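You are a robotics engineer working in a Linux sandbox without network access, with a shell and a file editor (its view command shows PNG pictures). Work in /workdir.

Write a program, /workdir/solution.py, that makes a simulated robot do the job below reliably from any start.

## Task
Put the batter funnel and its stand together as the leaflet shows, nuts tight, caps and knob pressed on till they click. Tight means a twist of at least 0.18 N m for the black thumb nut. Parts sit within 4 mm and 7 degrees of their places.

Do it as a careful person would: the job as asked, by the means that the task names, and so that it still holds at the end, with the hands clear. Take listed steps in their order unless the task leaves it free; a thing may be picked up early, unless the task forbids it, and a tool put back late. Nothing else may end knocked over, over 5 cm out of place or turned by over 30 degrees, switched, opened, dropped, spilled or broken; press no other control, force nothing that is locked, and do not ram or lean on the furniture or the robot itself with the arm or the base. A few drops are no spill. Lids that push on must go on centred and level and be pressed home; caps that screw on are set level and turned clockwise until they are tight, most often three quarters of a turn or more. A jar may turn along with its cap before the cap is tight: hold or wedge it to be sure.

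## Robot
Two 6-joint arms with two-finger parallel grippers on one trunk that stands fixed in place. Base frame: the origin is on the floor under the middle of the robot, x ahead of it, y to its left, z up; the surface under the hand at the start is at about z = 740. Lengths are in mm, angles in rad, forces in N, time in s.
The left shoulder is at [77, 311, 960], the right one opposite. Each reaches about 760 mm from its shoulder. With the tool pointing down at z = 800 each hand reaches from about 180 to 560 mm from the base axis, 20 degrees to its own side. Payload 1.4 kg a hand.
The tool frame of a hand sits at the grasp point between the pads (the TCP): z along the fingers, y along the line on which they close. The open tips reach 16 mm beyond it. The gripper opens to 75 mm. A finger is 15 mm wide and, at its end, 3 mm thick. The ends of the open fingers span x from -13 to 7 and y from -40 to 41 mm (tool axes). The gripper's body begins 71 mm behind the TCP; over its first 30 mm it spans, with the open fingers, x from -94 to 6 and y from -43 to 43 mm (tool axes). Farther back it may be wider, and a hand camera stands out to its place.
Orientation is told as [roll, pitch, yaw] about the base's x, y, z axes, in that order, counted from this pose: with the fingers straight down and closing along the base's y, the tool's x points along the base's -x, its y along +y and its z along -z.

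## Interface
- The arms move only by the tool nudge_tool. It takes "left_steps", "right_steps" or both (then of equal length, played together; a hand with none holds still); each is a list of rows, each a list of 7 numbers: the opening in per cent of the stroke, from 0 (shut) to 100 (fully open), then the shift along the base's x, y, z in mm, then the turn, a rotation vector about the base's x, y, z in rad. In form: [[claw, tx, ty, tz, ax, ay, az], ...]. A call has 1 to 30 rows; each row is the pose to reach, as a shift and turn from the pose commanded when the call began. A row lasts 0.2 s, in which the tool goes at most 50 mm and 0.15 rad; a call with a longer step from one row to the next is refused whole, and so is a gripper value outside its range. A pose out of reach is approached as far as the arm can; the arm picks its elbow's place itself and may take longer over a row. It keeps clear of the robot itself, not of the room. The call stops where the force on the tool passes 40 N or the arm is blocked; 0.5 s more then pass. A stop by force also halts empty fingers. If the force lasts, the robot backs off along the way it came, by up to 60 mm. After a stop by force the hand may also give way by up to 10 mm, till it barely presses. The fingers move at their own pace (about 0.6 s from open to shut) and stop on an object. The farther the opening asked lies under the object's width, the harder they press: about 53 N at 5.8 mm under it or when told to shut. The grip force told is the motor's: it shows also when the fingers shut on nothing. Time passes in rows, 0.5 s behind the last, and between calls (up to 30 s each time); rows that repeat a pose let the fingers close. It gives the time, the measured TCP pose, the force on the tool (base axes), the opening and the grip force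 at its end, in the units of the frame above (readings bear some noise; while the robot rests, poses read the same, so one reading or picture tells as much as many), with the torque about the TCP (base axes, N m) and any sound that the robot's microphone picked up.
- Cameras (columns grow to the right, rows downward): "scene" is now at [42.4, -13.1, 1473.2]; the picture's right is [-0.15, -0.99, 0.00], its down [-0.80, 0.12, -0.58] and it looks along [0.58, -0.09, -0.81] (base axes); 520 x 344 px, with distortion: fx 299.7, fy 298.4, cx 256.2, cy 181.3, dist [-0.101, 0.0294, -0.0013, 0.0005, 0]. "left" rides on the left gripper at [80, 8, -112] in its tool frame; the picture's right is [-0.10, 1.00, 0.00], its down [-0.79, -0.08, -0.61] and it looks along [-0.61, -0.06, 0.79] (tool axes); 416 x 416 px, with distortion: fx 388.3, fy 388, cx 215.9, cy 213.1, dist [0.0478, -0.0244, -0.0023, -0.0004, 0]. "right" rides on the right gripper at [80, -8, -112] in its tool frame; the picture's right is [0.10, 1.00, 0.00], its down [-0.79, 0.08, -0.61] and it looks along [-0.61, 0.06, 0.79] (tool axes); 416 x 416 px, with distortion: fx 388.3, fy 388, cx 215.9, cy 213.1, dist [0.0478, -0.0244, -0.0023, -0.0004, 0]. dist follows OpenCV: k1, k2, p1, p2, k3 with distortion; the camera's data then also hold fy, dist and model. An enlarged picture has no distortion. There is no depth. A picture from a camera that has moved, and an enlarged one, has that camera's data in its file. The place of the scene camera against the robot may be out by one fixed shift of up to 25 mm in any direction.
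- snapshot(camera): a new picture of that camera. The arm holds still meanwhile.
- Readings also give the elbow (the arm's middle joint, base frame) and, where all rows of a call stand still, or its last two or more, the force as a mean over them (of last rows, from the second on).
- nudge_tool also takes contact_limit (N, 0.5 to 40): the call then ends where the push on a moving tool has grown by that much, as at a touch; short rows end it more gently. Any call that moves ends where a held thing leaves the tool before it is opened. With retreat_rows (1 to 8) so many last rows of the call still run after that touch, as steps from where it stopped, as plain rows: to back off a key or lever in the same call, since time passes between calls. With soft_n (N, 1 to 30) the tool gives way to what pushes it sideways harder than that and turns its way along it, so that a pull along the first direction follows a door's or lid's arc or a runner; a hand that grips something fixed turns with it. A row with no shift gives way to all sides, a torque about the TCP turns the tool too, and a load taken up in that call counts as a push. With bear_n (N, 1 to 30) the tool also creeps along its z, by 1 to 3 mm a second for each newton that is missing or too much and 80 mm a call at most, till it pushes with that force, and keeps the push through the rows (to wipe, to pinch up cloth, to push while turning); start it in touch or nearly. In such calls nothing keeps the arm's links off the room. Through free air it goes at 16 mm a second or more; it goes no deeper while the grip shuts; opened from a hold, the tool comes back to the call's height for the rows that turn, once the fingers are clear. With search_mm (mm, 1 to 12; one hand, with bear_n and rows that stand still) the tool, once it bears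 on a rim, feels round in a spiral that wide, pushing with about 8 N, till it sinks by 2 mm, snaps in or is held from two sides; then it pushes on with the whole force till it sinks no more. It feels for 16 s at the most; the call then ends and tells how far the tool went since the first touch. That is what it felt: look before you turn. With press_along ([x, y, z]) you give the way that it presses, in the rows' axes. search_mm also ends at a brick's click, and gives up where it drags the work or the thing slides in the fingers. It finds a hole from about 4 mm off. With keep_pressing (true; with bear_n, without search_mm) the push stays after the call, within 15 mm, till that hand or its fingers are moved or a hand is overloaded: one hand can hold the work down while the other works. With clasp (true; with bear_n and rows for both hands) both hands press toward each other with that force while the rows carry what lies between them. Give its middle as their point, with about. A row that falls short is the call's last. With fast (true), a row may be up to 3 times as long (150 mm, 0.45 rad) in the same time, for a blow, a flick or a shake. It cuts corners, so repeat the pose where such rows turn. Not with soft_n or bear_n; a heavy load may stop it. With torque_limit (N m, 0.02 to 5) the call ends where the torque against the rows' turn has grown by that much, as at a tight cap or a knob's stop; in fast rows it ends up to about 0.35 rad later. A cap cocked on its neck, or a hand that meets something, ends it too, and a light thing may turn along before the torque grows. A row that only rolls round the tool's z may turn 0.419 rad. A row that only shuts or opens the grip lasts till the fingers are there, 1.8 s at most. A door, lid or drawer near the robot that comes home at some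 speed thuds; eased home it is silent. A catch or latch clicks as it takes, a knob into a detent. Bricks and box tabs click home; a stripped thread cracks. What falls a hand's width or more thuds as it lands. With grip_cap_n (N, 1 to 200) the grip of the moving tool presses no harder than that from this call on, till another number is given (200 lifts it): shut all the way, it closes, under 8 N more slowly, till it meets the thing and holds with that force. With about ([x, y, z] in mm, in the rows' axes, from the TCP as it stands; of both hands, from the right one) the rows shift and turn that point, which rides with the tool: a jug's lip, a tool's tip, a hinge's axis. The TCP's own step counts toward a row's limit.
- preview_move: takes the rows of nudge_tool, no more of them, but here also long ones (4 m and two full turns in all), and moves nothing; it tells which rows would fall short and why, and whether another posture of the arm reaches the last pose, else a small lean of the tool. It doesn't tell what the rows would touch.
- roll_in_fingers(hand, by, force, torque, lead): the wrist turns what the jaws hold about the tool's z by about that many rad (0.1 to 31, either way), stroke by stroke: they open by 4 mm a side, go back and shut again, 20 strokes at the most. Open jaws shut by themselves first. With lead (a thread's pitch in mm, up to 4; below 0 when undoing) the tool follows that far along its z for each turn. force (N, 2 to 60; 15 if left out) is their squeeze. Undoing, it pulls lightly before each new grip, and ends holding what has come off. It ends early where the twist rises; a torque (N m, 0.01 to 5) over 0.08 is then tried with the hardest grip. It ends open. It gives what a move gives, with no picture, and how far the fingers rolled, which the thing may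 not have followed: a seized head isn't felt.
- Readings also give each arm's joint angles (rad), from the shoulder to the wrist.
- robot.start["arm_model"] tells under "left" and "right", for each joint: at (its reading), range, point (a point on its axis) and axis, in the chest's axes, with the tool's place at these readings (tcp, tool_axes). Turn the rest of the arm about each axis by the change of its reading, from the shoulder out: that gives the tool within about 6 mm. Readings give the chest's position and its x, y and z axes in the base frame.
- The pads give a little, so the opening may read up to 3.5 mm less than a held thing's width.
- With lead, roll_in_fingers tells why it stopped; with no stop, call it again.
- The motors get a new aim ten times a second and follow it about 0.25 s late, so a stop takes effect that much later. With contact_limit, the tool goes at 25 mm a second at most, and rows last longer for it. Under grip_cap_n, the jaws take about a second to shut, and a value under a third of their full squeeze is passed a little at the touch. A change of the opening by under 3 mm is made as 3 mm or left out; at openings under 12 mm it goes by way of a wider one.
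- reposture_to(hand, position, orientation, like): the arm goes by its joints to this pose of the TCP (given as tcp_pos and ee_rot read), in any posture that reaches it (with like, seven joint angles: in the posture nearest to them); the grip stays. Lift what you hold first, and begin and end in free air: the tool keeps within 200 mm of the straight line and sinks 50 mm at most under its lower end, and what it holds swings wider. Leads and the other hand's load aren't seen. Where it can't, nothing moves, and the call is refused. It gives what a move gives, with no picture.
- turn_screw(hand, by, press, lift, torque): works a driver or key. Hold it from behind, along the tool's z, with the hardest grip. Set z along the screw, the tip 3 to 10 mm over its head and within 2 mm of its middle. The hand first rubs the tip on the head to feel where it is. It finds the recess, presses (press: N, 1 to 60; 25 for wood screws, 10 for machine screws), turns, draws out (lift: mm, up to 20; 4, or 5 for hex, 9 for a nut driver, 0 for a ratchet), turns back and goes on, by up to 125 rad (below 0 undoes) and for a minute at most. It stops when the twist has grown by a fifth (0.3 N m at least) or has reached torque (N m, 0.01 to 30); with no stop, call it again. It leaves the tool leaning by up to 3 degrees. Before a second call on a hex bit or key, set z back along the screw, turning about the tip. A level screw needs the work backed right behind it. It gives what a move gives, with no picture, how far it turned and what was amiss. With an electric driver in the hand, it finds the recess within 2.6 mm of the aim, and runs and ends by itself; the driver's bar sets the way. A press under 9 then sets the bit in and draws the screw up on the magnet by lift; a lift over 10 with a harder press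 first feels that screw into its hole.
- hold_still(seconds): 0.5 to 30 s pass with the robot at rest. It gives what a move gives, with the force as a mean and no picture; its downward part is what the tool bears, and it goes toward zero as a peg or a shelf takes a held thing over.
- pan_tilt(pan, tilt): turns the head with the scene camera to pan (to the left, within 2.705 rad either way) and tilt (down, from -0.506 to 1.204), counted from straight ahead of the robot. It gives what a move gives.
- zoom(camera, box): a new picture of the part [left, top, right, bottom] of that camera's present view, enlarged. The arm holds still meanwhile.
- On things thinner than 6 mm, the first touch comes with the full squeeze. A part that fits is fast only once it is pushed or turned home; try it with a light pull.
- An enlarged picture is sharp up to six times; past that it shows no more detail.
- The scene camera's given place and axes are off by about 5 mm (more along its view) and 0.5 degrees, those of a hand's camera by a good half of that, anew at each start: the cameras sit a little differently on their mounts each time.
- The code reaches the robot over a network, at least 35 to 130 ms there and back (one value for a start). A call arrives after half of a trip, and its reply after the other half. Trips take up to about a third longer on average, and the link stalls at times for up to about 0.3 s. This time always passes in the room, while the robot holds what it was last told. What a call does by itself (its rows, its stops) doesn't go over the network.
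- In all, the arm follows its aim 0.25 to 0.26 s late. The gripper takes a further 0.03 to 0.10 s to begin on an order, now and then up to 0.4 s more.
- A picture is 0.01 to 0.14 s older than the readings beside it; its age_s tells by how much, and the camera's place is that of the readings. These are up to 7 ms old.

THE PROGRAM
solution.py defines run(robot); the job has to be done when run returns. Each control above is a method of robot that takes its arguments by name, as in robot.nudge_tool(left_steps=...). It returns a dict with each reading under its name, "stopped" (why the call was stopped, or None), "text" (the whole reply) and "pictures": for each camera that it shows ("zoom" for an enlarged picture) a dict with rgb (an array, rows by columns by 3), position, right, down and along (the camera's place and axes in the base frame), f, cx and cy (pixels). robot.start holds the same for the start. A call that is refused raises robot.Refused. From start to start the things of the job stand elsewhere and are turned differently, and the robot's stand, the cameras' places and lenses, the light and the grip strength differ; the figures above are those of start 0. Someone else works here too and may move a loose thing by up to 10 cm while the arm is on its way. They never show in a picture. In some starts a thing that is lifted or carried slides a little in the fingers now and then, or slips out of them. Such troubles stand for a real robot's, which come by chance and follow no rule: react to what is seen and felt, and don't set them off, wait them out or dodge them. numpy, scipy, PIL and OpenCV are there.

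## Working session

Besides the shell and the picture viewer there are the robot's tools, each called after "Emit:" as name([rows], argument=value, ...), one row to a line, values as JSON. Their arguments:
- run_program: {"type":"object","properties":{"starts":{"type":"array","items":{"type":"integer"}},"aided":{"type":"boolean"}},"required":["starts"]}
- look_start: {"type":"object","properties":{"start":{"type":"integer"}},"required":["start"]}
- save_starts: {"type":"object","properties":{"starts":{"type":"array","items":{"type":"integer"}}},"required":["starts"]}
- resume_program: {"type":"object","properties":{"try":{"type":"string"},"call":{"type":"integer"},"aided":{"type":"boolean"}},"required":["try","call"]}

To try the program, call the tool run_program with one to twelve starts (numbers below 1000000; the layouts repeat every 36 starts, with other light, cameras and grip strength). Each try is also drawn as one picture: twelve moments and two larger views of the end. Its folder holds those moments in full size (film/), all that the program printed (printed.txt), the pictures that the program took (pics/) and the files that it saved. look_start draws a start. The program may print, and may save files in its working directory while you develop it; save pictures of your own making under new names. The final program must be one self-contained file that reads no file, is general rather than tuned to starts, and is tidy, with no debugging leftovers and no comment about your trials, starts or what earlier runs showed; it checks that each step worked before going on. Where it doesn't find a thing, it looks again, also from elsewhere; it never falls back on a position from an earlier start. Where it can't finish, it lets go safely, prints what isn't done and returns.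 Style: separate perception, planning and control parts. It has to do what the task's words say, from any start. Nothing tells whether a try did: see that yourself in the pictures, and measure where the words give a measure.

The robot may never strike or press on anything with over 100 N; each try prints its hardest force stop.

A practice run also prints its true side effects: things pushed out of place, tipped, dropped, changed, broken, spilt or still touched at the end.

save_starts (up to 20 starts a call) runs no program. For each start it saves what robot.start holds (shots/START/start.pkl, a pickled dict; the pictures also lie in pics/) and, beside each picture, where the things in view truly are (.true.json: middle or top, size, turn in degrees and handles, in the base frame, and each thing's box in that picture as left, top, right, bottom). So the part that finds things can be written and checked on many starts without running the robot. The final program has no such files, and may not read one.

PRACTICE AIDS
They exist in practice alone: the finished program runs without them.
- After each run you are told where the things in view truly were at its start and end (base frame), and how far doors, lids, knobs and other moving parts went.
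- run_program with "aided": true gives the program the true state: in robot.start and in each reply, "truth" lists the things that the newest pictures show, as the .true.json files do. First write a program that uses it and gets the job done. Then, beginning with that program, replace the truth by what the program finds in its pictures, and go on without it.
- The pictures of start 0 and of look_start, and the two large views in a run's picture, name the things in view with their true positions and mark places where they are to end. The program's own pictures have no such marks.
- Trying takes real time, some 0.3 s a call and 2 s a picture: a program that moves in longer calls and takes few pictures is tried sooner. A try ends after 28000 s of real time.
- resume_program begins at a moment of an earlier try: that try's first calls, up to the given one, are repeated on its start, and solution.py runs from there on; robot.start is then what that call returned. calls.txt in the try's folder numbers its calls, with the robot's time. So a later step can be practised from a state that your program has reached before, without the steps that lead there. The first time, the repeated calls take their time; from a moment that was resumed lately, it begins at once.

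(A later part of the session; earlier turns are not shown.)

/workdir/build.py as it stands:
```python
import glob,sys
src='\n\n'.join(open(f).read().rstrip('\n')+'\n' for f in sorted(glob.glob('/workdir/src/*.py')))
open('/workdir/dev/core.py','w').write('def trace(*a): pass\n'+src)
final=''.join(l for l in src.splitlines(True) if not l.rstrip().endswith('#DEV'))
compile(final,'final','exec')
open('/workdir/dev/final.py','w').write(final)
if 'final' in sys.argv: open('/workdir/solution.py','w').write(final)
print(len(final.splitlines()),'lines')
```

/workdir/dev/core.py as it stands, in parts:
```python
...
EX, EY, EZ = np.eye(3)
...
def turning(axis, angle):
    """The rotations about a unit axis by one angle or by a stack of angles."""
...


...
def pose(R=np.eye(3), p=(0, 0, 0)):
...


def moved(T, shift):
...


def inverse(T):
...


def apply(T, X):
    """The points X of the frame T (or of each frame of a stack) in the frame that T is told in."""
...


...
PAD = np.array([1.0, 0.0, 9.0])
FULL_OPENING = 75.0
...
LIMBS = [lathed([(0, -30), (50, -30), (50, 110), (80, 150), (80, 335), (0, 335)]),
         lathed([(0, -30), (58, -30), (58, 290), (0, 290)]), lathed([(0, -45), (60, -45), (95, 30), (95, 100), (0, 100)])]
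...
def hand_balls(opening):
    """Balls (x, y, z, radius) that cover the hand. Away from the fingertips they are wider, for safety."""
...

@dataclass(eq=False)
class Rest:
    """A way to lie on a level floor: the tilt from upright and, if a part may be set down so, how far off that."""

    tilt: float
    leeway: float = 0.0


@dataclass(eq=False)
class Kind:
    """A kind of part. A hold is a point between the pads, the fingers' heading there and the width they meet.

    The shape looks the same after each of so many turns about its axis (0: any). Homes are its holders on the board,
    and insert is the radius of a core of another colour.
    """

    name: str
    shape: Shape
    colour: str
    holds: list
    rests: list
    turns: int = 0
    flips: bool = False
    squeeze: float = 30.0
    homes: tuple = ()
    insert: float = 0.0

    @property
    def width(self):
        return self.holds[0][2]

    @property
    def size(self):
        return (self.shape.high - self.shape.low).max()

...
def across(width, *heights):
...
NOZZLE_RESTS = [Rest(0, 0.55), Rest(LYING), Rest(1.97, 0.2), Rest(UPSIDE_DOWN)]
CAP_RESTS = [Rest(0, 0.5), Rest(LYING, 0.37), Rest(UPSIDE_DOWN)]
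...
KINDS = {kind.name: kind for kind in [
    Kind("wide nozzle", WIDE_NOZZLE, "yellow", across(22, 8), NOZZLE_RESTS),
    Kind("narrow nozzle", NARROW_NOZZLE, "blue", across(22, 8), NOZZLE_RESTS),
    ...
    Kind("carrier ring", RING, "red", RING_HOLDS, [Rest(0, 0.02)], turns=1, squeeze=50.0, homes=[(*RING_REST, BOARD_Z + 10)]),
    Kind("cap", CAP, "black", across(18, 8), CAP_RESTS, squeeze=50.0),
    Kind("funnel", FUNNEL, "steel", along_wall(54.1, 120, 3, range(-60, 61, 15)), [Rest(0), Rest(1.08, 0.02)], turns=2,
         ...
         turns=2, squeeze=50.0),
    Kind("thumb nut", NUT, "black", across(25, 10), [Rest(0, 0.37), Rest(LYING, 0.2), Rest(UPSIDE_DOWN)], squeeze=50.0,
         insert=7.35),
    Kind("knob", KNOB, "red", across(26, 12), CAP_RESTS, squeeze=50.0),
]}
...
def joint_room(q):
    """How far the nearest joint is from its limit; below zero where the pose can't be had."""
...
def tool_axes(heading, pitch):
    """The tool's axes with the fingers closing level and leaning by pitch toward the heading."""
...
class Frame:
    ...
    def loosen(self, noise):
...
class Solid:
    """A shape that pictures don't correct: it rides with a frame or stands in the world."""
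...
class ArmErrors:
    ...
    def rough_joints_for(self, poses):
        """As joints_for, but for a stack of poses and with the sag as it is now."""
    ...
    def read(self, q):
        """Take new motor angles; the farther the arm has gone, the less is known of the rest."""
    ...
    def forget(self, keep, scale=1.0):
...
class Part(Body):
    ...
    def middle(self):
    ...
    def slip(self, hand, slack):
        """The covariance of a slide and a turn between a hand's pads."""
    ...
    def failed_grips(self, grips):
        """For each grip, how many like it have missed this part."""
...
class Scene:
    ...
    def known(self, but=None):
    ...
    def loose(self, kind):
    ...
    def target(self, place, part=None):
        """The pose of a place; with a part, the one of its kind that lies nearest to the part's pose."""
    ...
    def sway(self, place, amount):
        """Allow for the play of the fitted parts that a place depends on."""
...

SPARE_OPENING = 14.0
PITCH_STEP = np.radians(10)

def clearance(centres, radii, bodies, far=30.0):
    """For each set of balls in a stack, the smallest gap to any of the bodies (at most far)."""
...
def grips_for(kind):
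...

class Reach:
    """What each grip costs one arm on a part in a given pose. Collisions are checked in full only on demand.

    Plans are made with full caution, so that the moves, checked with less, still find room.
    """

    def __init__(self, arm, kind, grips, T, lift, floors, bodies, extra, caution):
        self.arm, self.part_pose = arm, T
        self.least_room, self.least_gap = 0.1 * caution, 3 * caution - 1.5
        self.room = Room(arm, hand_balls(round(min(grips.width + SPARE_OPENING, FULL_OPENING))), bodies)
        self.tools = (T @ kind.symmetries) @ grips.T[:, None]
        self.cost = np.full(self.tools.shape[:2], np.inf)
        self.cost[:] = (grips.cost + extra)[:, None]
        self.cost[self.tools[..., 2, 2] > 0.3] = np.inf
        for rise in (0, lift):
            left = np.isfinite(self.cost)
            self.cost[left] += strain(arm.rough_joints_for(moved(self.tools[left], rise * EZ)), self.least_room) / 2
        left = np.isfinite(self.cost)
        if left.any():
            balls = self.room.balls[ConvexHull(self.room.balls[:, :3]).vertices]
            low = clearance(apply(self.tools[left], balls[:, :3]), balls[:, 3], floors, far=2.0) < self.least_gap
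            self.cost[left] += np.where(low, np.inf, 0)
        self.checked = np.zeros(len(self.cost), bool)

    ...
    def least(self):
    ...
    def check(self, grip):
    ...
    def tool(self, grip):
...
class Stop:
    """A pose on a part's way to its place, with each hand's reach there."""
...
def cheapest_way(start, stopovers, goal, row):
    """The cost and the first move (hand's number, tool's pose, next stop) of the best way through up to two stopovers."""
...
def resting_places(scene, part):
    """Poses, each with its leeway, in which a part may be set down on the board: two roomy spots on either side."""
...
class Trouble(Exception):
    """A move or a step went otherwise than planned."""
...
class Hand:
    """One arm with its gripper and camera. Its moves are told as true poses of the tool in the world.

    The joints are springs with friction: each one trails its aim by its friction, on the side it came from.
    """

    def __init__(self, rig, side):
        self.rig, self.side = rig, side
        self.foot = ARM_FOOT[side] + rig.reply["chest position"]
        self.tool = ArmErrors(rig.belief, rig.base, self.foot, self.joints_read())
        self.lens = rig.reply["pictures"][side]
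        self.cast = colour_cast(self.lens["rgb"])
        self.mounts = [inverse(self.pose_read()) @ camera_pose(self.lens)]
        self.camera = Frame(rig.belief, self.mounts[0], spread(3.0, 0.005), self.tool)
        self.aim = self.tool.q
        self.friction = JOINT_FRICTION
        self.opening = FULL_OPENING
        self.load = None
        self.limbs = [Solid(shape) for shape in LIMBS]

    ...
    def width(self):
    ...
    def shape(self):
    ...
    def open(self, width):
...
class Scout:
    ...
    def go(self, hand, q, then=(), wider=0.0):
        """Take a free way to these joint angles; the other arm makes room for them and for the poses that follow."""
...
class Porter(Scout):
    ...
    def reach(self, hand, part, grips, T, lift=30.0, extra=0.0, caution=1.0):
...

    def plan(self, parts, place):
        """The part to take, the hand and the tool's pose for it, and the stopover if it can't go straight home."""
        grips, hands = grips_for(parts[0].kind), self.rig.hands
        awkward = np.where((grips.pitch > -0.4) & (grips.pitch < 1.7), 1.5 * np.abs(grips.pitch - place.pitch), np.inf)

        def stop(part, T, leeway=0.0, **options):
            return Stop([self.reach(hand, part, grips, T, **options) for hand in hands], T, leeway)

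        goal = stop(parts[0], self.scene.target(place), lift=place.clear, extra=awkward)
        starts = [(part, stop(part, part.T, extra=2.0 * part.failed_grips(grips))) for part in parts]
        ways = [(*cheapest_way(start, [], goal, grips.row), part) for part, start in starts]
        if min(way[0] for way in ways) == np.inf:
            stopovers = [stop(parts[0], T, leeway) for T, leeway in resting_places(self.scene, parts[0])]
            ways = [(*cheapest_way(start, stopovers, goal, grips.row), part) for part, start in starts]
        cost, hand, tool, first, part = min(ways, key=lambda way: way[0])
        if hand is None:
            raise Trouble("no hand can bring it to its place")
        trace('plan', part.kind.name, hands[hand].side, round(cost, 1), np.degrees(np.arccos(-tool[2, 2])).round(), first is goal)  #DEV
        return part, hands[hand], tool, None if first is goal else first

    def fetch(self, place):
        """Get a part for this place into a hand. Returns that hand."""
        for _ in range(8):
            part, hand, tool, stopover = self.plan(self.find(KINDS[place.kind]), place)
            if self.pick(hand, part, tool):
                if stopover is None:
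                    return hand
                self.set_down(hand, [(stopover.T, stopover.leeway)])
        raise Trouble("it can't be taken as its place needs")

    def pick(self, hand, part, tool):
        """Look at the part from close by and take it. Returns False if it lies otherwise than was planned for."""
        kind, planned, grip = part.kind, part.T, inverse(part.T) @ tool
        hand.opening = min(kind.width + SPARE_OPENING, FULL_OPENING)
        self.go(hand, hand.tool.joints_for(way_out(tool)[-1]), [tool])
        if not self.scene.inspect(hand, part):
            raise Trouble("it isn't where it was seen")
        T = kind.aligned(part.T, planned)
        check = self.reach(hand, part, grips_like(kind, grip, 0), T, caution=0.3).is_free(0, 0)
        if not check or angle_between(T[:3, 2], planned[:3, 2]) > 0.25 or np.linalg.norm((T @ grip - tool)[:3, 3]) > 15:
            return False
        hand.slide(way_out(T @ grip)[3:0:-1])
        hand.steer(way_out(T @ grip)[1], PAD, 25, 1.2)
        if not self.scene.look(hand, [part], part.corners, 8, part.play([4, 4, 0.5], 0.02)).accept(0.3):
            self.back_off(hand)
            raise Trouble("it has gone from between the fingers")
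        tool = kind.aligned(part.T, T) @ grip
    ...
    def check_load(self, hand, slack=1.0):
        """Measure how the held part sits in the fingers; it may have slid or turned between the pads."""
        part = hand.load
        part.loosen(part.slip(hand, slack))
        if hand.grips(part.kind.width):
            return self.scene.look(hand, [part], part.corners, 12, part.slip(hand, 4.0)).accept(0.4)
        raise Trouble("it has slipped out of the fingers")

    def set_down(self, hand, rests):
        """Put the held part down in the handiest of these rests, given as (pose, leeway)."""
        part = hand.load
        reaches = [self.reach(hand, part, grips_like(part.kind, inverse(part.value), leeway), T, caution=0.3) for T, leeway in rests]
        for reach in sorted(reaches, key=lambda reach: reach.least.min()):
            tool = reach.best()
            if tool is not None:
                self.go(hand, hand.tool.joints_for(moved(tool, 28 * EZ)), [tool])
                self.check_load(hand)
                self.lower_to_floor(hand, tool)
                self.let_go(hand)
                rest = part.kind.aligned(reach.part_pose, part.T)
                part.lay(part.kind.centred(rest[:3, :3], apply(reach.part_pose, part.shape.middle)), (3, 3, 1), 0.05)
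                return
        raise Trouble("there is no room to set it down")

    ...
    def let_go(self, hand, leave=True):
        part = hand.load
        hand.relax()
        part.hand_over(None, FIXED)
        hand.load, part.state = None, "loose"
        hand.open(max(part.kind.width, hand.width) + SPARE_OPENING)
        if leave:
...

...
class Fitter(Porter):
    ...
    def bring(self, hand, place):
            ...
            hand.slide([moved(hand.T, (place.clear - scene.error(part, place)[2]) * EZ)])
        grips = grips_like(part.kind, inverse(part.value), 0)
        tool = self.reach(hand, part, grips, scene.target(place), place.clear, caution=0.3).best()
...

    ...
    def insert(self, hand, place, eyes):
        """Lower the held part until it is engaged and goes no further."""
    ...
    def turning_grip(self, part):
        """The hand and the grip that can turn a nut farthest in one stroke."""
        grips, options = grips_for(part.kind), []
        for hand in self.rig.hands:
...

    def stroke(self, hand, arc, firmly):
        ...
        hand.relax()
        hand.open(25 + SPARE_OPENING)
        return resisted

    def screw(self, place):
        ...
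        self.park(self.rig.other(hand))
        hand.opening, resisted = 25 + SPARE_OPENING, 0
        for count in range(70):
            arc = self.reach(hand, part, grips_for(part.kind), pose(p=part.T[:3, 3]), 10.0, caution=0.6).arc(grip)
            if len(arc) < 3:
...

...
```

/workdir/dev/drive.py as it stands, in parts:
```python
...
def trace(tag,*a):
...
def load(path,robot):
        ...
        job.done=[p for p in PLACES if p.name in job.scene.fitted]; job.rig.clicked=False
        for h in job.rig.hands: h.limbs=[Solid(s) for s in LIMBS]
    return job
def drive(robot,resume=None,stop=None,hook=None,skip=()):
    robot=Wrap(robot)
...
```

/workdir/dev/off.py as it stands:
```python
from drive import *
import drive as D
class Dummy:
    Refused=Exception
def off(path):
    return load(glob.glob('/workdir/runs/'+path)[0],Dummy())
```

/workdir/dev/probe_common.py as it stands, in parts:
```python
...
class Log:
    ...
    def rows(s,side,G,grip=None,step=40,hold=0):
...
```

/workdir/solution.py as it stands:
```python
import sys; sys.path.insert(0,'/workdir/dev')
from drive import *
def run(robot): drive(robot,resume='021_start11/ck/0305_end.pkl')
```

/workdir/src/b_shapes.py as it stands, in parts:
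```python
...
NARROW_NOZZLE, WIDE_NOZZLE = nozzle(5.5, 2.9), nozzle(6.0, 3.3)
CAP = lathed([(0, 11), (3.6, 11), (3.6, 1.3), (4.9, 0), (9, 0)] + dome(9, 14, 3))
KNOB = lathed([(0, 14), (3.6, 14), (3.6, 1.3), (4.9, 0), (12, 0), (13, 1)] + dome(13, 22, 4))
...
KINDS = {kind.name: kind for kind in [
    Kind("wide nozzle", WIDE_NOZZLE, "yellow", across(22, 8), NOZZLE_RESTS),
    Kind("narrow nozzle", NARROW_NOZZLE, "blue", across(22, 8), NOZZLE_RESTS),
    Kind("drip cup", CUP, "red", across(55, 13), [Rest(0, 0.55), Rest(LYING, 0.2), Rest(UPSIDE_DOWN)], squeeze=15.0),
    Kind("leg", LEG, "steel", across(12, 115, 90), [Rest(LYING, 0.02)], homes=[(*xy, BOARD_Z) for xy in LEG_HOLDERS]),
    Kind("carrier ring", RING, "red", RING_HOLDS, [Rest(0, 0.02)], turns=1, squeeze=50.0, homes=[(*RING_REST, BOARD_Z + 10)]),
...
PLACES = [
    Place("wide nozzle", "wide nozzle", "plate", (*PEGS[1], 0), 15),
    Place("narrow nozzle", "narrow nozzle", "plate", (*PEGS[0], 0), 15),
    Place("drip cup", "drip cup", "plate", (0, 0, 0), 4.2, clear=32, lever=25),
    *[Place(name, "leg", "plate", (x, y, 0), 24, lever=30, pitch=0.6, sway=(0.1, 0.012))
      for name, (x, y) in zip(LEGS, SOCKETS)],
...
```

View /workdir/pics/a.png

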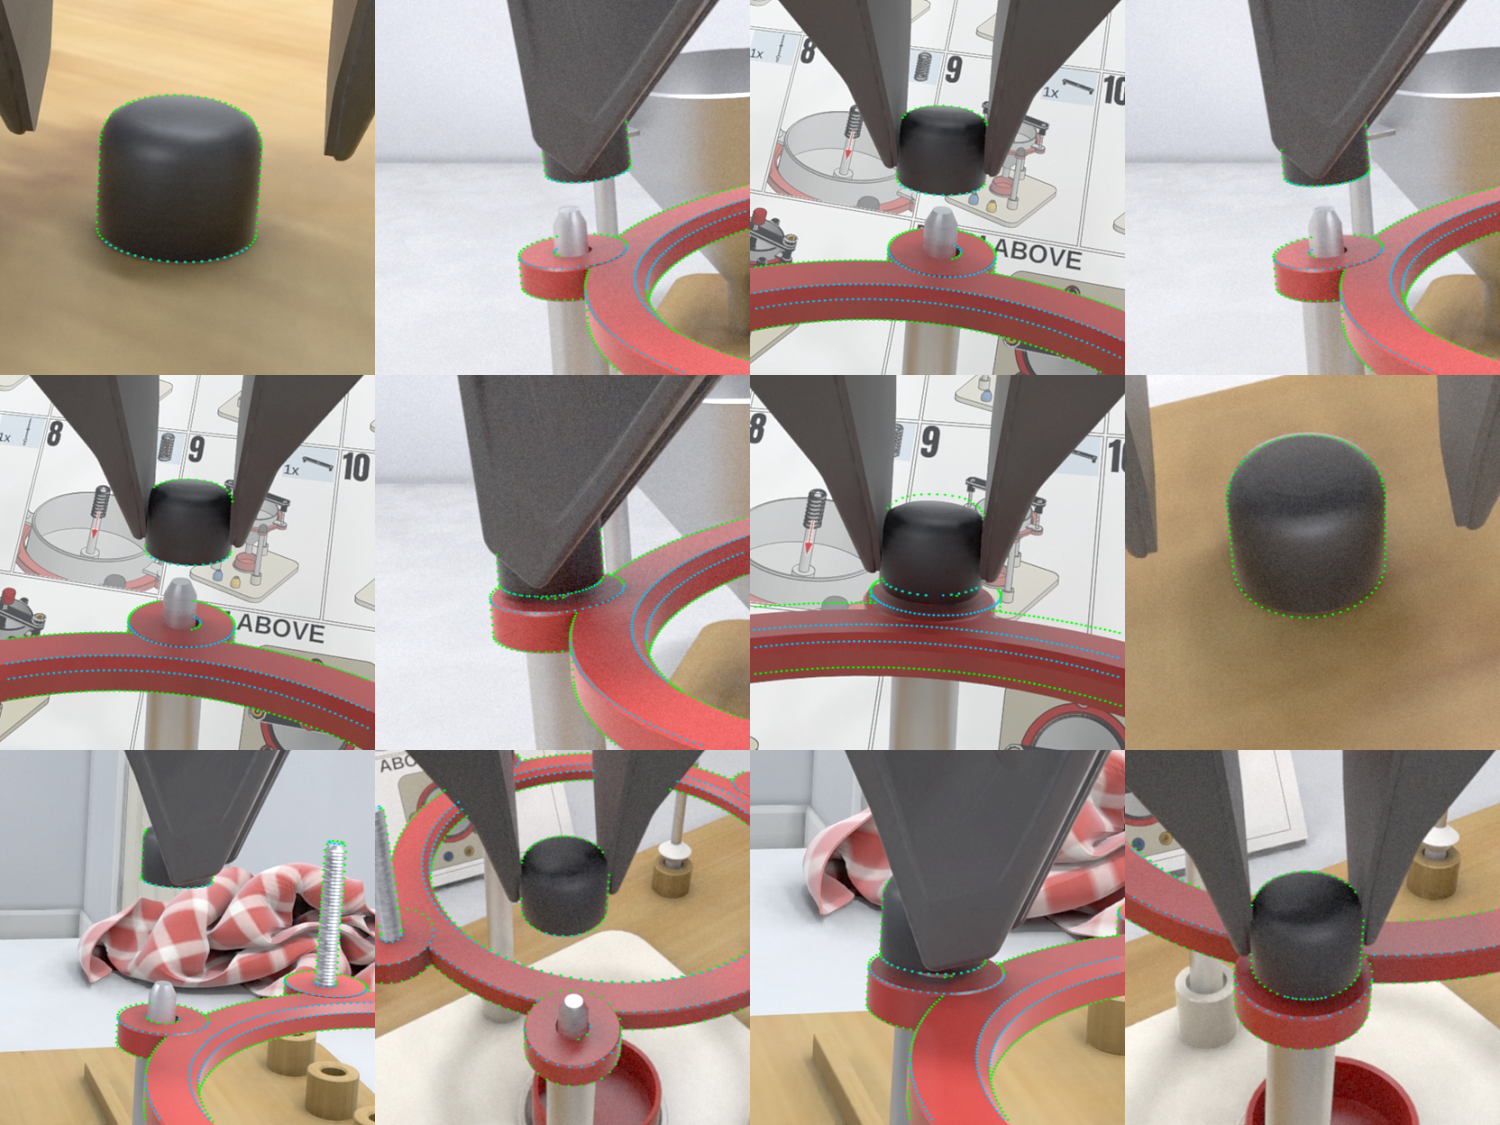

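```bash
cd /workdir && sed -i 's/CAP = lathed(\[(0, 11), (3.6, 11), (3.6, 1.3), (4.9, 0), (9, 0)\] + dome(9, 14, 3))/CAP = lathed([(0, 11), (3.6, 11), (3.6, 1.3), (4.9, 0), (8.9, 0)] + dome(8.9, 13.7, 3.6))/' src/b_shapes.py && python3 build.py && cd dev && cat > t15.py <<'E'
from off import *
def why(job,part,T=None,lift=30.,caution=1.):
    grips=grips_for(part.kind); T=part.T if T is None else T
    print(part.kind.name,apply(T,part.shape.middle),'base',apply(inverse(job.rig.base.T),apply(T,part.shape.middle)),'tilt',np.degrees(np.arccos(T[2,2])).round())
    for hand in job.rig.hands:
        r=job.reach(hand,part,grips,T,lift=lift,caution=caution)
        tools=r.tools; ok=np.isfinite(grips.cost)[:,None]&(tools[...,2,2]<.3)
        q=hand.tool.rough_joints_for(tools); j=ok&(joint_room(q)>.1)&(joint_room(hand.tool.rough_joints_for(moved(tools,lift*EZ)))>.1)
        a=np.isfinite(r.cost)
        for g in range(len(r.cost)): r.check(g)
        b=np.isfinite(r.cost)
        print(' ',hand.side,'down',ok.sum(),'joints',j.sum(),'floors',a.sum(),'all',b.sum(),'pitches',sorted(set(np.degrees(grips.pitch[b.any(1)]).round().astype(int).tolist())))
if __name__=='__main__':
    job=off('025_start11/ck/*_9.pkl'); part=job.scene.loose(KINDS['cap'])[0]; why(job,part)
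    for T,l in resting_places(job.scene,part)[:10]: why(job,part,T)
    why(job,part,job.scene.target(PLACES[9]))
    job=off('021_start15/ck/*_0.pkl')
    for p in job.scene.known():
        if not p.kind.large: why(job,p)
E
python3 t15.py
```

```text
2641 lines
cap [-186.8   21.1  747.1] base [295.  -11.1 748.1] tilt 179.0
  left down 2016 joints 711 floors 16 all 12 pitches [180]
  right down 2016 joints 708 floors 16 all 13 pitches [180]
cap [-100.   180.   758.9] base [382.7 147.3 759.7] tilt 0.0
  left down 2016 joints 749 floors 150 all 111 pitches [-40, -30, -20, -10, 0, 10, 20, 30, 40, 50, 60]
  right down 2016 joints 324 floors 51 all 30 pitches [-30, -20, 20, 30, 40, 50, 60]
cap [-100.   180.   760.9] base [382.8 147.3 761.8] tilt 90.0
  left down 2504 joints 329 floors 14 all 11 pitches [70, 80, 90, 100, 110, 120, 130]
  right down 2504 joints 408 floors 11 all 4 pitches [120, 130, 150]
cap [-100.   180.   760.9] base [382.8 147.3 761.8] tilt 90.0
  left down 2504 joints 620 floors 21 all 21 pitches [-120, -110, -100, -90, -80, 60, 70, 80, 90, 100, 110, 120, 130, 140]
  right down 2504 joints 291 floors 5 all 5 pitches [110, 120, 130, 140]
cap [-100.   180.   760.9] base [382.8 147.3 761.8] tilt 90.0
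  left down 2504 joints 618 floors 19 all 13 pitches [-80, -70, -60, -50, -40, 60, 70, 80, 90]
  right down 2504 joints 334 floors 5 all 3 pitches [110, 120]
cap [-100.   180.   760.9] base [382.8 147.3 761.8] tilt 90.0
  left down 2504 joints 324 floors 12 all 7 pitches [-80, -70, -60, -50, -40]
  right down 2504 joints 474 floors 0 all 0 pitches []
cap [-100.   180.   760.9] base [382.8 147.3 761.8] tilt 90.0
  left down 2504 joints 331 floors 14 all 11 pitches [-110, -100, -90, -80, -70, -60, -50]
  right down 2504 joints 411 floors 10 all 4 pitches [-60, -50, -30]
cap [-100.   180.   760.9] base [382.8 147.3 761.8] tilt 90.0
  left down 2504 joints 624 floors 21 all 21 pitches [-120, -110, -100, -90, -80, -70, -60, -50, -40, 60, 70, 80, 90, 100]
  right down 2504 joints 292 floors 5 all 5 pitches [-70, -60, -50, -40]
cap [-100.   180.   760.9] base [382.8 147.3 761.8] tilt 90.0
  left down 2504 joints 619 floors 19 all 13 pitches [-120, -110, -100, -90, 100, 110, 120, 130, 140]
  right down 2504 joints 334 floors 5 all 3 pitches [-70, -60]
cap [-100.   180.   760.9] base [382.8 147.3 761.8] tilt 90.0
  left down 2504 joints 323 floors 12 all 7 pitches [100, 110, 120, 130, 140]
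  right down 2504 joints 472 floors 0 all 0 pitches []
cap [100.  180.  758.9] base [582.7 146.2 759. ] tilt 0.0
  left down 2016 joints 388 floors 57 all 35 pitches [-20, -10, 20, 30, 40, 50]
  right down 2016 joints 113 floors 2 all 0 pitches []
cap [-53.7 -53.4 916.2] base [428.3 -86.6 916.7] tilt 0.0
  left down 2016 joints 300 floors 300 all 67 pitches [-40, -30, -20, 30, 40, 50, 60, 70, 80, 90]
  right down 2016 joints 485 floors 485 all 123 pitches [-40, -30, -20, -10, 10, 20, 30, 40, 50, 60, 70, 80, 90]
wide nozzle [-196.3   22.4  749.9] base [ 186.1 -104.1  751. ] tilt 114.0
  left down 2272 joints 463 floors 0 all 0 pitches []
  right down 2272 joints 649 floors 0 all 0 pitches []
narrow nozzle [-194.4 -311.5  749.9] base [ 182.9 -437.9  750.9] tilt 113.0
  left down 2272 joints 10 floors 0 all 0 pitches []
  right down 2272 joints 780 floors 3 all 1 pitches [-120]
drip cup [105.  202.5 763. ] base [490.   71.4 763.5] tilt 0.0
  left down 2016 joints 586 floors 285 all 68 pitches [-30, -20, -10, 0, 10, 20, 30, 40, 50]
  right down 2016 joints 264 floors 82 all 45 pitches [-30, -20, 30, 40, 50]
cap [-140.2  274.5  758.8] base [245.9 147.2 759.9] tilt 0.0
  left down 2016 joints 801 floors 57 all 41 pitches [-30, -20, -10, 0, 10, 20, 30, 40]
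  right down 2016 joints 588 floors 30 all 21 pitches [-10, 0, 10, 20, 30, 40]
cap [-145.    53.9  758.9] base [237.9 -73.3 759.9] tilt 0.0
  left down 2016 joints 664 floors 38 all 17 pitches [-10, 0, 10, 20, 30, 40, 50]
  right down 2016 joints 766 floors 48 all 15 pitches [-30, -20, -10, 0, 10, 20, 30, 40]
cap [-170.3  -72.6  750.8] base [ 210.6 -199.4  751.9] tilt 119.0
  left down 2184 joints 321 floors 0 all 0 pitches []
  right down 2184 joints 856 floors 1 all 0 pitches []
spring [-189.4  -91.8  746.9] base [ 191.2 -218.3  748. ] tilt 89.0
  left down 4976 joints 931 floors 0 all 0 pitches []
  right down 4976 joints 1793 floors 2 all 0 pitches []
thumb nut [ -96.7 -425.7  758.9] base [ 278.8 -553.6  759.7] tilt 1.0
  left down 2016 joints 0 floors 0 all 0 pitches []
  right down 2016 joints 731 floors 258 all 216 pitches [-40, -30, -20, -10, 0, 10, 20, 30, 40, 50, 60, 70, 80]
thumb nut [-102.8 -270.6  759. ] base [ 275.1 -398.4  759.8] tilt 1.0
  left down 2016 joints 49 floors 0 all 0 pitches []
  right down 2016 joints 794 floors 164 all 110 pitches [-30, -20, -10, 0, 10, 20, 30, 40, 50]
knob [  68.3 -174.9  763. ] base [ 447.6 -305.3  763.5] tilt 0.0
  left down 2016 joints 75 floors 0 all 0 pitches []
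  right down 2016 joints 693 floors 268 all 24 pitches [-30, -20, -10, 40, 50]
```

```bash
cd /workdir && cat > dev/ed.py <<'E'
def sub(f,a,b,n=1):
    import glob
    f=glob.glob('/workdir/src/'+f+'*')[0]; s=open(f).read(); assert s.count(a)>=1,(f,a); assert n==0 or s.count(a)==n,(s.count(a),a); open(f,'w').write(s.replace(a,b))
def cut(f,start,end,new):
    import glob
    f=glob.glob('/workdir/src/'+f+'*')[0]; s=open(f).read(); a=s.index(start); b=s.index(end,a) if end else len(s); open(f,'w').write(s[:a]+new+s[b:])
E
cd dev && python3 - <<'E'
from ed import *
sub('h',"SPARE_OPENING = 14.0\n","SPARE_OPENINGS = (14.0, 7.0)\nPAD_POINTS = np.array([(1, 0, 3), (1, 0, 6), (1, 0, 9), (1, 0, 12), (4, 0, 12.7), (-2, 0, 12.7)])\n")
cut('h',"@dataclass\nclass Grips","class Reach",'''@dataclass
class Grips:
    """Poses of the tool in a part's frame. Those that differ in pitch alone follow each other in rows."""

    T: np.ndarray
    pitch: np.ndarray
    cost: np.ndarray
    opening: float
    row: int


@lru_cache(None)
def grips_for(kind, spare):
    """The grips on a kind of part for fingers that open by so much more than its width. Deep ones cost least."""
    pitches = np.arange(-17, 19) * PITCH_STEP if kind.turns == 0 else np.arange(-3, 10) * PITCH_STEP
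    poses, cost = [], []
    for (point, heading, _), pad in itertools.product(kind.holds, PAD_POINTS[:4] if kind.large else PAD_POINTS):
        R = tool_axes(heading, pitches)
        poses.append(pose(R, point - R @ pad))
        cost += [0.012 * (pad[2] - 3) ** 2 + 0.1 * abs(pad[0] - 1)] * len(pitches)
    poses, opening = np.concatenate(poses), min(kind.width + spare, FULL_OPENING)
    balls = hand_balls(round(opening))
    fits = clearance(apply(poses, balls[:, :3]), balls[:, 3], [Solid(kind.shape)]) > 1.5
    return Grips(poses, np.resize(pitches, len(poses)), np.where(fits, cost, np.inf), opening, len(pitches))


def grips_like(T, opening, leeway=0.0):
    """The grip T, and what it would be if the part were turned between the pads by up to the leeway."""
    turns = np.linspace(-leeway, leeway, 7) if leeway > 0.05 else np.zeros(1)
    poses = T @ pose(p=PAD) @ pose(turning(EY, turns)) @ pose(p=-PAD)
    return Grips(poses, 0 * turns, 5 * np.abs(turns), opening, len(turns))


''')
sub('h',"0.1 * caution, 3 * caution - 1.5","0.1 * caution, 2.6 * caution - 1.6")
sub('h',"hand_balls(round(min(grips.width + SPARE_OPENING, FULL_OPENING)))","hand_balls(round(grips.opening))")
cut('j',"    def plan(self, parts, place):","    def fetch(",'''    def ways(self, parts, place, grips, with_stopovers):
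        """For each part: the cost of the best way to the place, its first move and whether that move ends there."""
        awkward = np.where((grips.pitch > -0.4) & (grips.pitch < 1.7), 1.5 * np.abs(grips.pitch - place.pitch), np.inf)

        def stop(part, T, leeway=0.0, **options):
            return Stop([self.reach(hand, part, grips, T, **options) for hand in self.rig.hands], T, leeway)

        goal = stop(parts[0], self.scene.target(place), lift=place.clear, extra=awkward)
        stopovers = [stop(parts[0], *rest) for rest in resting_places(self.scene, parts[0])] if with_stopovers else []
        for part in parts:
            cost, hand, tool, first = cheapest_way(stop(part, part.T, extra=2.0 * part.failed_grips(grips)), stopovers, goal, grips.row)
            if hand is not None:
                yield cost, part, self.rig.hands[hand], tool, None if first is goal else first

    def plan(self, parts, place):
        """The part to take, the hand and the tool's pose for it, and the stopover if it can't go straight home."""
        for with_stopovers, spare in itertools.product((False, True), SPARE_OPENINGS):
            grips = grips_for(parts[0].kind, spare)
            for cost, part, hand, tool, stopover in sorted(self.ways(parts, place, grips, with_stopovers), key=lambda way: way[0]):
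                trace('plan', part.kind.name, hand.side, cost, np.degrees(np.arccos(-tool[2, 2])).round(), spare, stopover is None)  #DEV
                hand.span = grips.opening
                return part, hand, tool, stopover
        raise Trouble("no hand can bring it to its place")

''')
sub('j',"        hand.opening = min(kind.width + SPARE_OPENING, FULL_OPENING)\n","        hand.opening = hand.span\n")
sub('j',"grips_like(kind, grip, 0)","grips_like(grip, hand.span)")
sub('j',"grips_like(part.kind, inverse(part.value), leeway)","grips_like(inverse(part.value), hand.span, leeway)")
sub('j',"grips_like(part.kind, inverse(part.value), 0)","grips_like(inverse(part.value), hand.span)")
sub('j',"hand.open(max(part.kind.width, hand.width) + SPARE_OPENING)","hand.open(hand.span + max(hand.width - part.kind.width, 0))")
sub('j',"grips, options = grips_for(part.kind), []","grips, options = grips_for(part.kind, SPARE_OPENINGS[0]), []")
sub('j',"        hand.open(25 + SPARE_OPENING)\n","        hand.open(hand.span)\n")
sub('j',"""        hand.opening, resisted = 25 + SPARE_OPENING, 0
""","""        grips, resisted = grips_for(part.kind, SPARE_OPENINGS[0]), 0
        hand.opening = hand.span = grips.opening
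""")
sub('j',"self.reach(hand, part, grips_for(part.kind), pose(p=part.T[:3, 3]), 10.0, caution=0.6)","self.reach(hand, part, grips, pose(p=part.T[:3, 3]), 10.0, caution=0.6)")
sub('i',"        self.opening = FULL_OPENING\n        self.load","        self.opening = self.span = FULL_OPENING\n        self.load")
sub('i','''    The joints are springs with friction: each one trails its aim by its friction, on the side it came from.
''','''    The joints are springs with friction: each one trails its aim by its friction, on the side it came from.
    The span is the opening with which the fingers take their present load and let it go.
''')
sub('b','across(22, 8), NOZZLE_RESTS','across(22, 4, 8), NOZZLE_RESTS',2)
sub('b','across(18, 8), CAP_RESTS','across(18, 4, 8), CAP_RESTS')
sub('b','across(25, 10), [','across(25, 7, 11), [')
sub('b','across(26, 12), CAP_RESTS','across(26, 7, 14), CAP_RESTS')
sub('j',"""        part.loosen(part.slip(hand, slack))
        self.scene.sway(place, slack)
        return self.sight""","""        part.loosen(part.slip(hand, slack))
        hand.tool.forget(0.8, 1.5)
        self.scene.sway(place, slack)
        return self.sight""")
E
cd .. && python3 build.py && cd dev && sed -i 's/grips_for(part.kind)/grips_for(part.kind,spare)/; s/caution=1.):/caution=1.,spare=14.):/' t15.py && cat > t16.py <<'E'
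from t15 import *
core.trace=lambda *a: print(*a)
job=off('025_start11/ck/*_9.pkl'); part=job.scene.loose(KINDS['cap'])[0]; why(job,part)
t=time.time(); p=job.plan([part],PLACES[9]); print(time.time()-t, p[3].T)
job=off('021_start15/ck/*_0.pkl')
for p in job.scene.known():
    if p.middle[0]<-165: why(job,p,spare=7.)
E
python3 t16.py
```

```text
2651 lines
cap [-186.8   21.1  747.1] base [295.  -11.1 748.1] tilt 179.0
  left down 6048 joints 2132 floors 580 all 303 pitches [-170, -160, -150, -140, -130, 150, 160, 170, 180]
  right down 6048 joints 2128 floors 578 all 308 pitches [-170, -160, -150, -140, -130, 150, 160, 170, 180]
plan cap left 19.29005988312699 50.0 14.0 False
1.6753325462341309 [[   0.    -0.7    0.7 -104.8]
 [   0.     0.7    0.7  175.2]
 [  -1.     0.     0.   760.9]
 [   0.     0.     0.     1. ]]
wide nozzle [-196.3   22.4  749.9] base [ 186.1 -104.1  751. ] tilt 114.0
  left down 6816 joints 1371 floors 0 all 0 pitches []
  right down 6816 joints 1928 floors 0 all 0 pitches []
narrow nozzle [-194.4 -311.5  749.9] base [ 182.9 -437.9  750.9] tilt 113.0
  left down 6816 joints 43 floors 0 all 0 pitches []
  right down 6816 joints 2297 floors 82 all 35 pitches [-130, -120, -110, -100, -90, -80, -70, -60, 80, 90, 100, 110, 120, 130]
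cap [-170.3  -72.6  750.8] base [ 210.6 -199.4  751.9] tilt 119.0
  left down 6552 joints 950 floors 0 all 0 pitches []
  right down 6552 joints 2473 floors 7 all 0 pitches []
spring [-189.4  -91.8  746.9] base [ 191.2 -218.3  748. ] tilt 89.0
  left down 7464 joints 1390 floors 0 all 0 pitches []
  right down 7464 joints 2645 floors 6 all 0 pitches []
```

```bash
cd /workdir && python3 - <<'E'
s=open('dev/drive.py').read()
s=s.replace("""        for h in job.rig.hands: h.limbs=[Solid(s) for s in LIMBS]
""","""        for h in job.rig.hands: h.limbs=[Solid(s) for s in LIMBS]
    for h in job.rig.hands: h.__dict__.setdefault('span',75.)
""")
open('dev/drive.py','w').write(s)
E
cat > sol.sh <<'E'
#!/bin/bash
# sol.sh 'drive args' [import]
cat > /workdir/solution.py <<F
import sys; sys.path.insert(0,'/workdir/dev')
from drive import *
$2
def run(robot): drive(robot,$1)
F
python3 /workdir/build.py
E
chmod +x sol.sh; ./sol.sh "resume='025_start11/ck/0595_9.pkl'"
```

```text
2651 lines
```

Emit:
resume_program(try="025_start11", call=595)

```text
start 11: the program ran to its end; ended at 1780 s after 659 calls; force stops 0; side effects: none; picture: runs/026_start11/film.png
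truly, at the start (base frame, mm): stand leg middle [610.0, 297.0, 828.0], turned -90.0 degrees; stand leg middle [610.0, 239.0, 828.0], turned -90.0 degrees; drip cup middle [507.0, 147.0, 763.0], turned -10.0 degrees; narrow nozzle middle [491.0, -222.0, 763.0], turned -136.0 degrees; wide nozzle middle [337.0, -171.0, 763.0], turned -114.0 degrees; carrier ring middle [463.0, 280.0, 785.0], turned -90.0 degrees; steel batter funnel middle [595.0, -381.0, 815.0], turned -134.0 degrees; valve rod middle [600.0, -185.0, 832.0], turned -90.0 degrees; valve spring middle [356.0, -229.0, 765.0], turned -94.0 degrees; valve bridge middle [440.0, -340.0, 765.0], turned -90.0 degrees; leg cap middle [298.0, -9.0, 747.0], turned -8.0 degrees; leg cap middle [444.0, 129.0, 759.0], turned -5.0 degrees; leg cap middle [607.0, 149.0, 759.0], turned 76.0 degrees; black thumb nut middle [370.0, -300.0, 759.0], turned -90.0 degrees; black thumb nut middle [335.0, -436.0, 759.0], turned -42.0 degrees; valve knob middle [401.0, -177.0, 763.0], turned 118.0 degrees
truly, at the end (base frame, mm): stand leg middle [431.0, -84.0, 842.0], turned -134.0 degrees; stand leg middle [561.0, -30.0, 842.0], turned -120.0 degrees; stand leg middle [431.0, 24.0, 842.0], turned -119.0 degrees; drip cup middle [485.0, -31.0, 777.0], turned -58.0 degrees; narrow nozzle middle [387.0, -6.0, 777.0], turned -93.0 degrees; wide nozzle middle [387.0, -54.0, 777.0], turned -128.0 degrees; carrier ring middle [494.0, -30.0, 925.0], turned -90.0 degrees; steel batter funnel middle [595.0, -381.0, 815.0], turned -134.0 degrees; valve rod middle [600.0, -185.0, 832.0], turned -90.0 degrees; valve spring middle [356.0, -229.0, 765.0], turned -94.0 degrees; valve bridge middle [440.0, -340.0, 765.0], turned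 -90.0 degrees; leg cap middle [431.0, -84.0, 916.0], turned -101.0 degrees; leg cap middle [561.0, -30.0, 916.0], turned -37.0 degrees; leg cap middle [431.0, 24.0, 916.0], turned 61.0 degrees; black thumb nut middle [370.0, -300.0, 759.0], turned -90.0 degrees; black thumb nut middle [335.0, -436.0, 759.0], turned -42.0 degrees
funnel: it isn't where it was seen
funnel: it isn't where it was seen
funnel: it isn't where it was seen
funnel: it isn't where it was seen
funnel: it isn't where it was seen
funnel: it isn't where it was seen
funnel: it isn't where it was seen
funnel: it isn't where it was seen
failed
```

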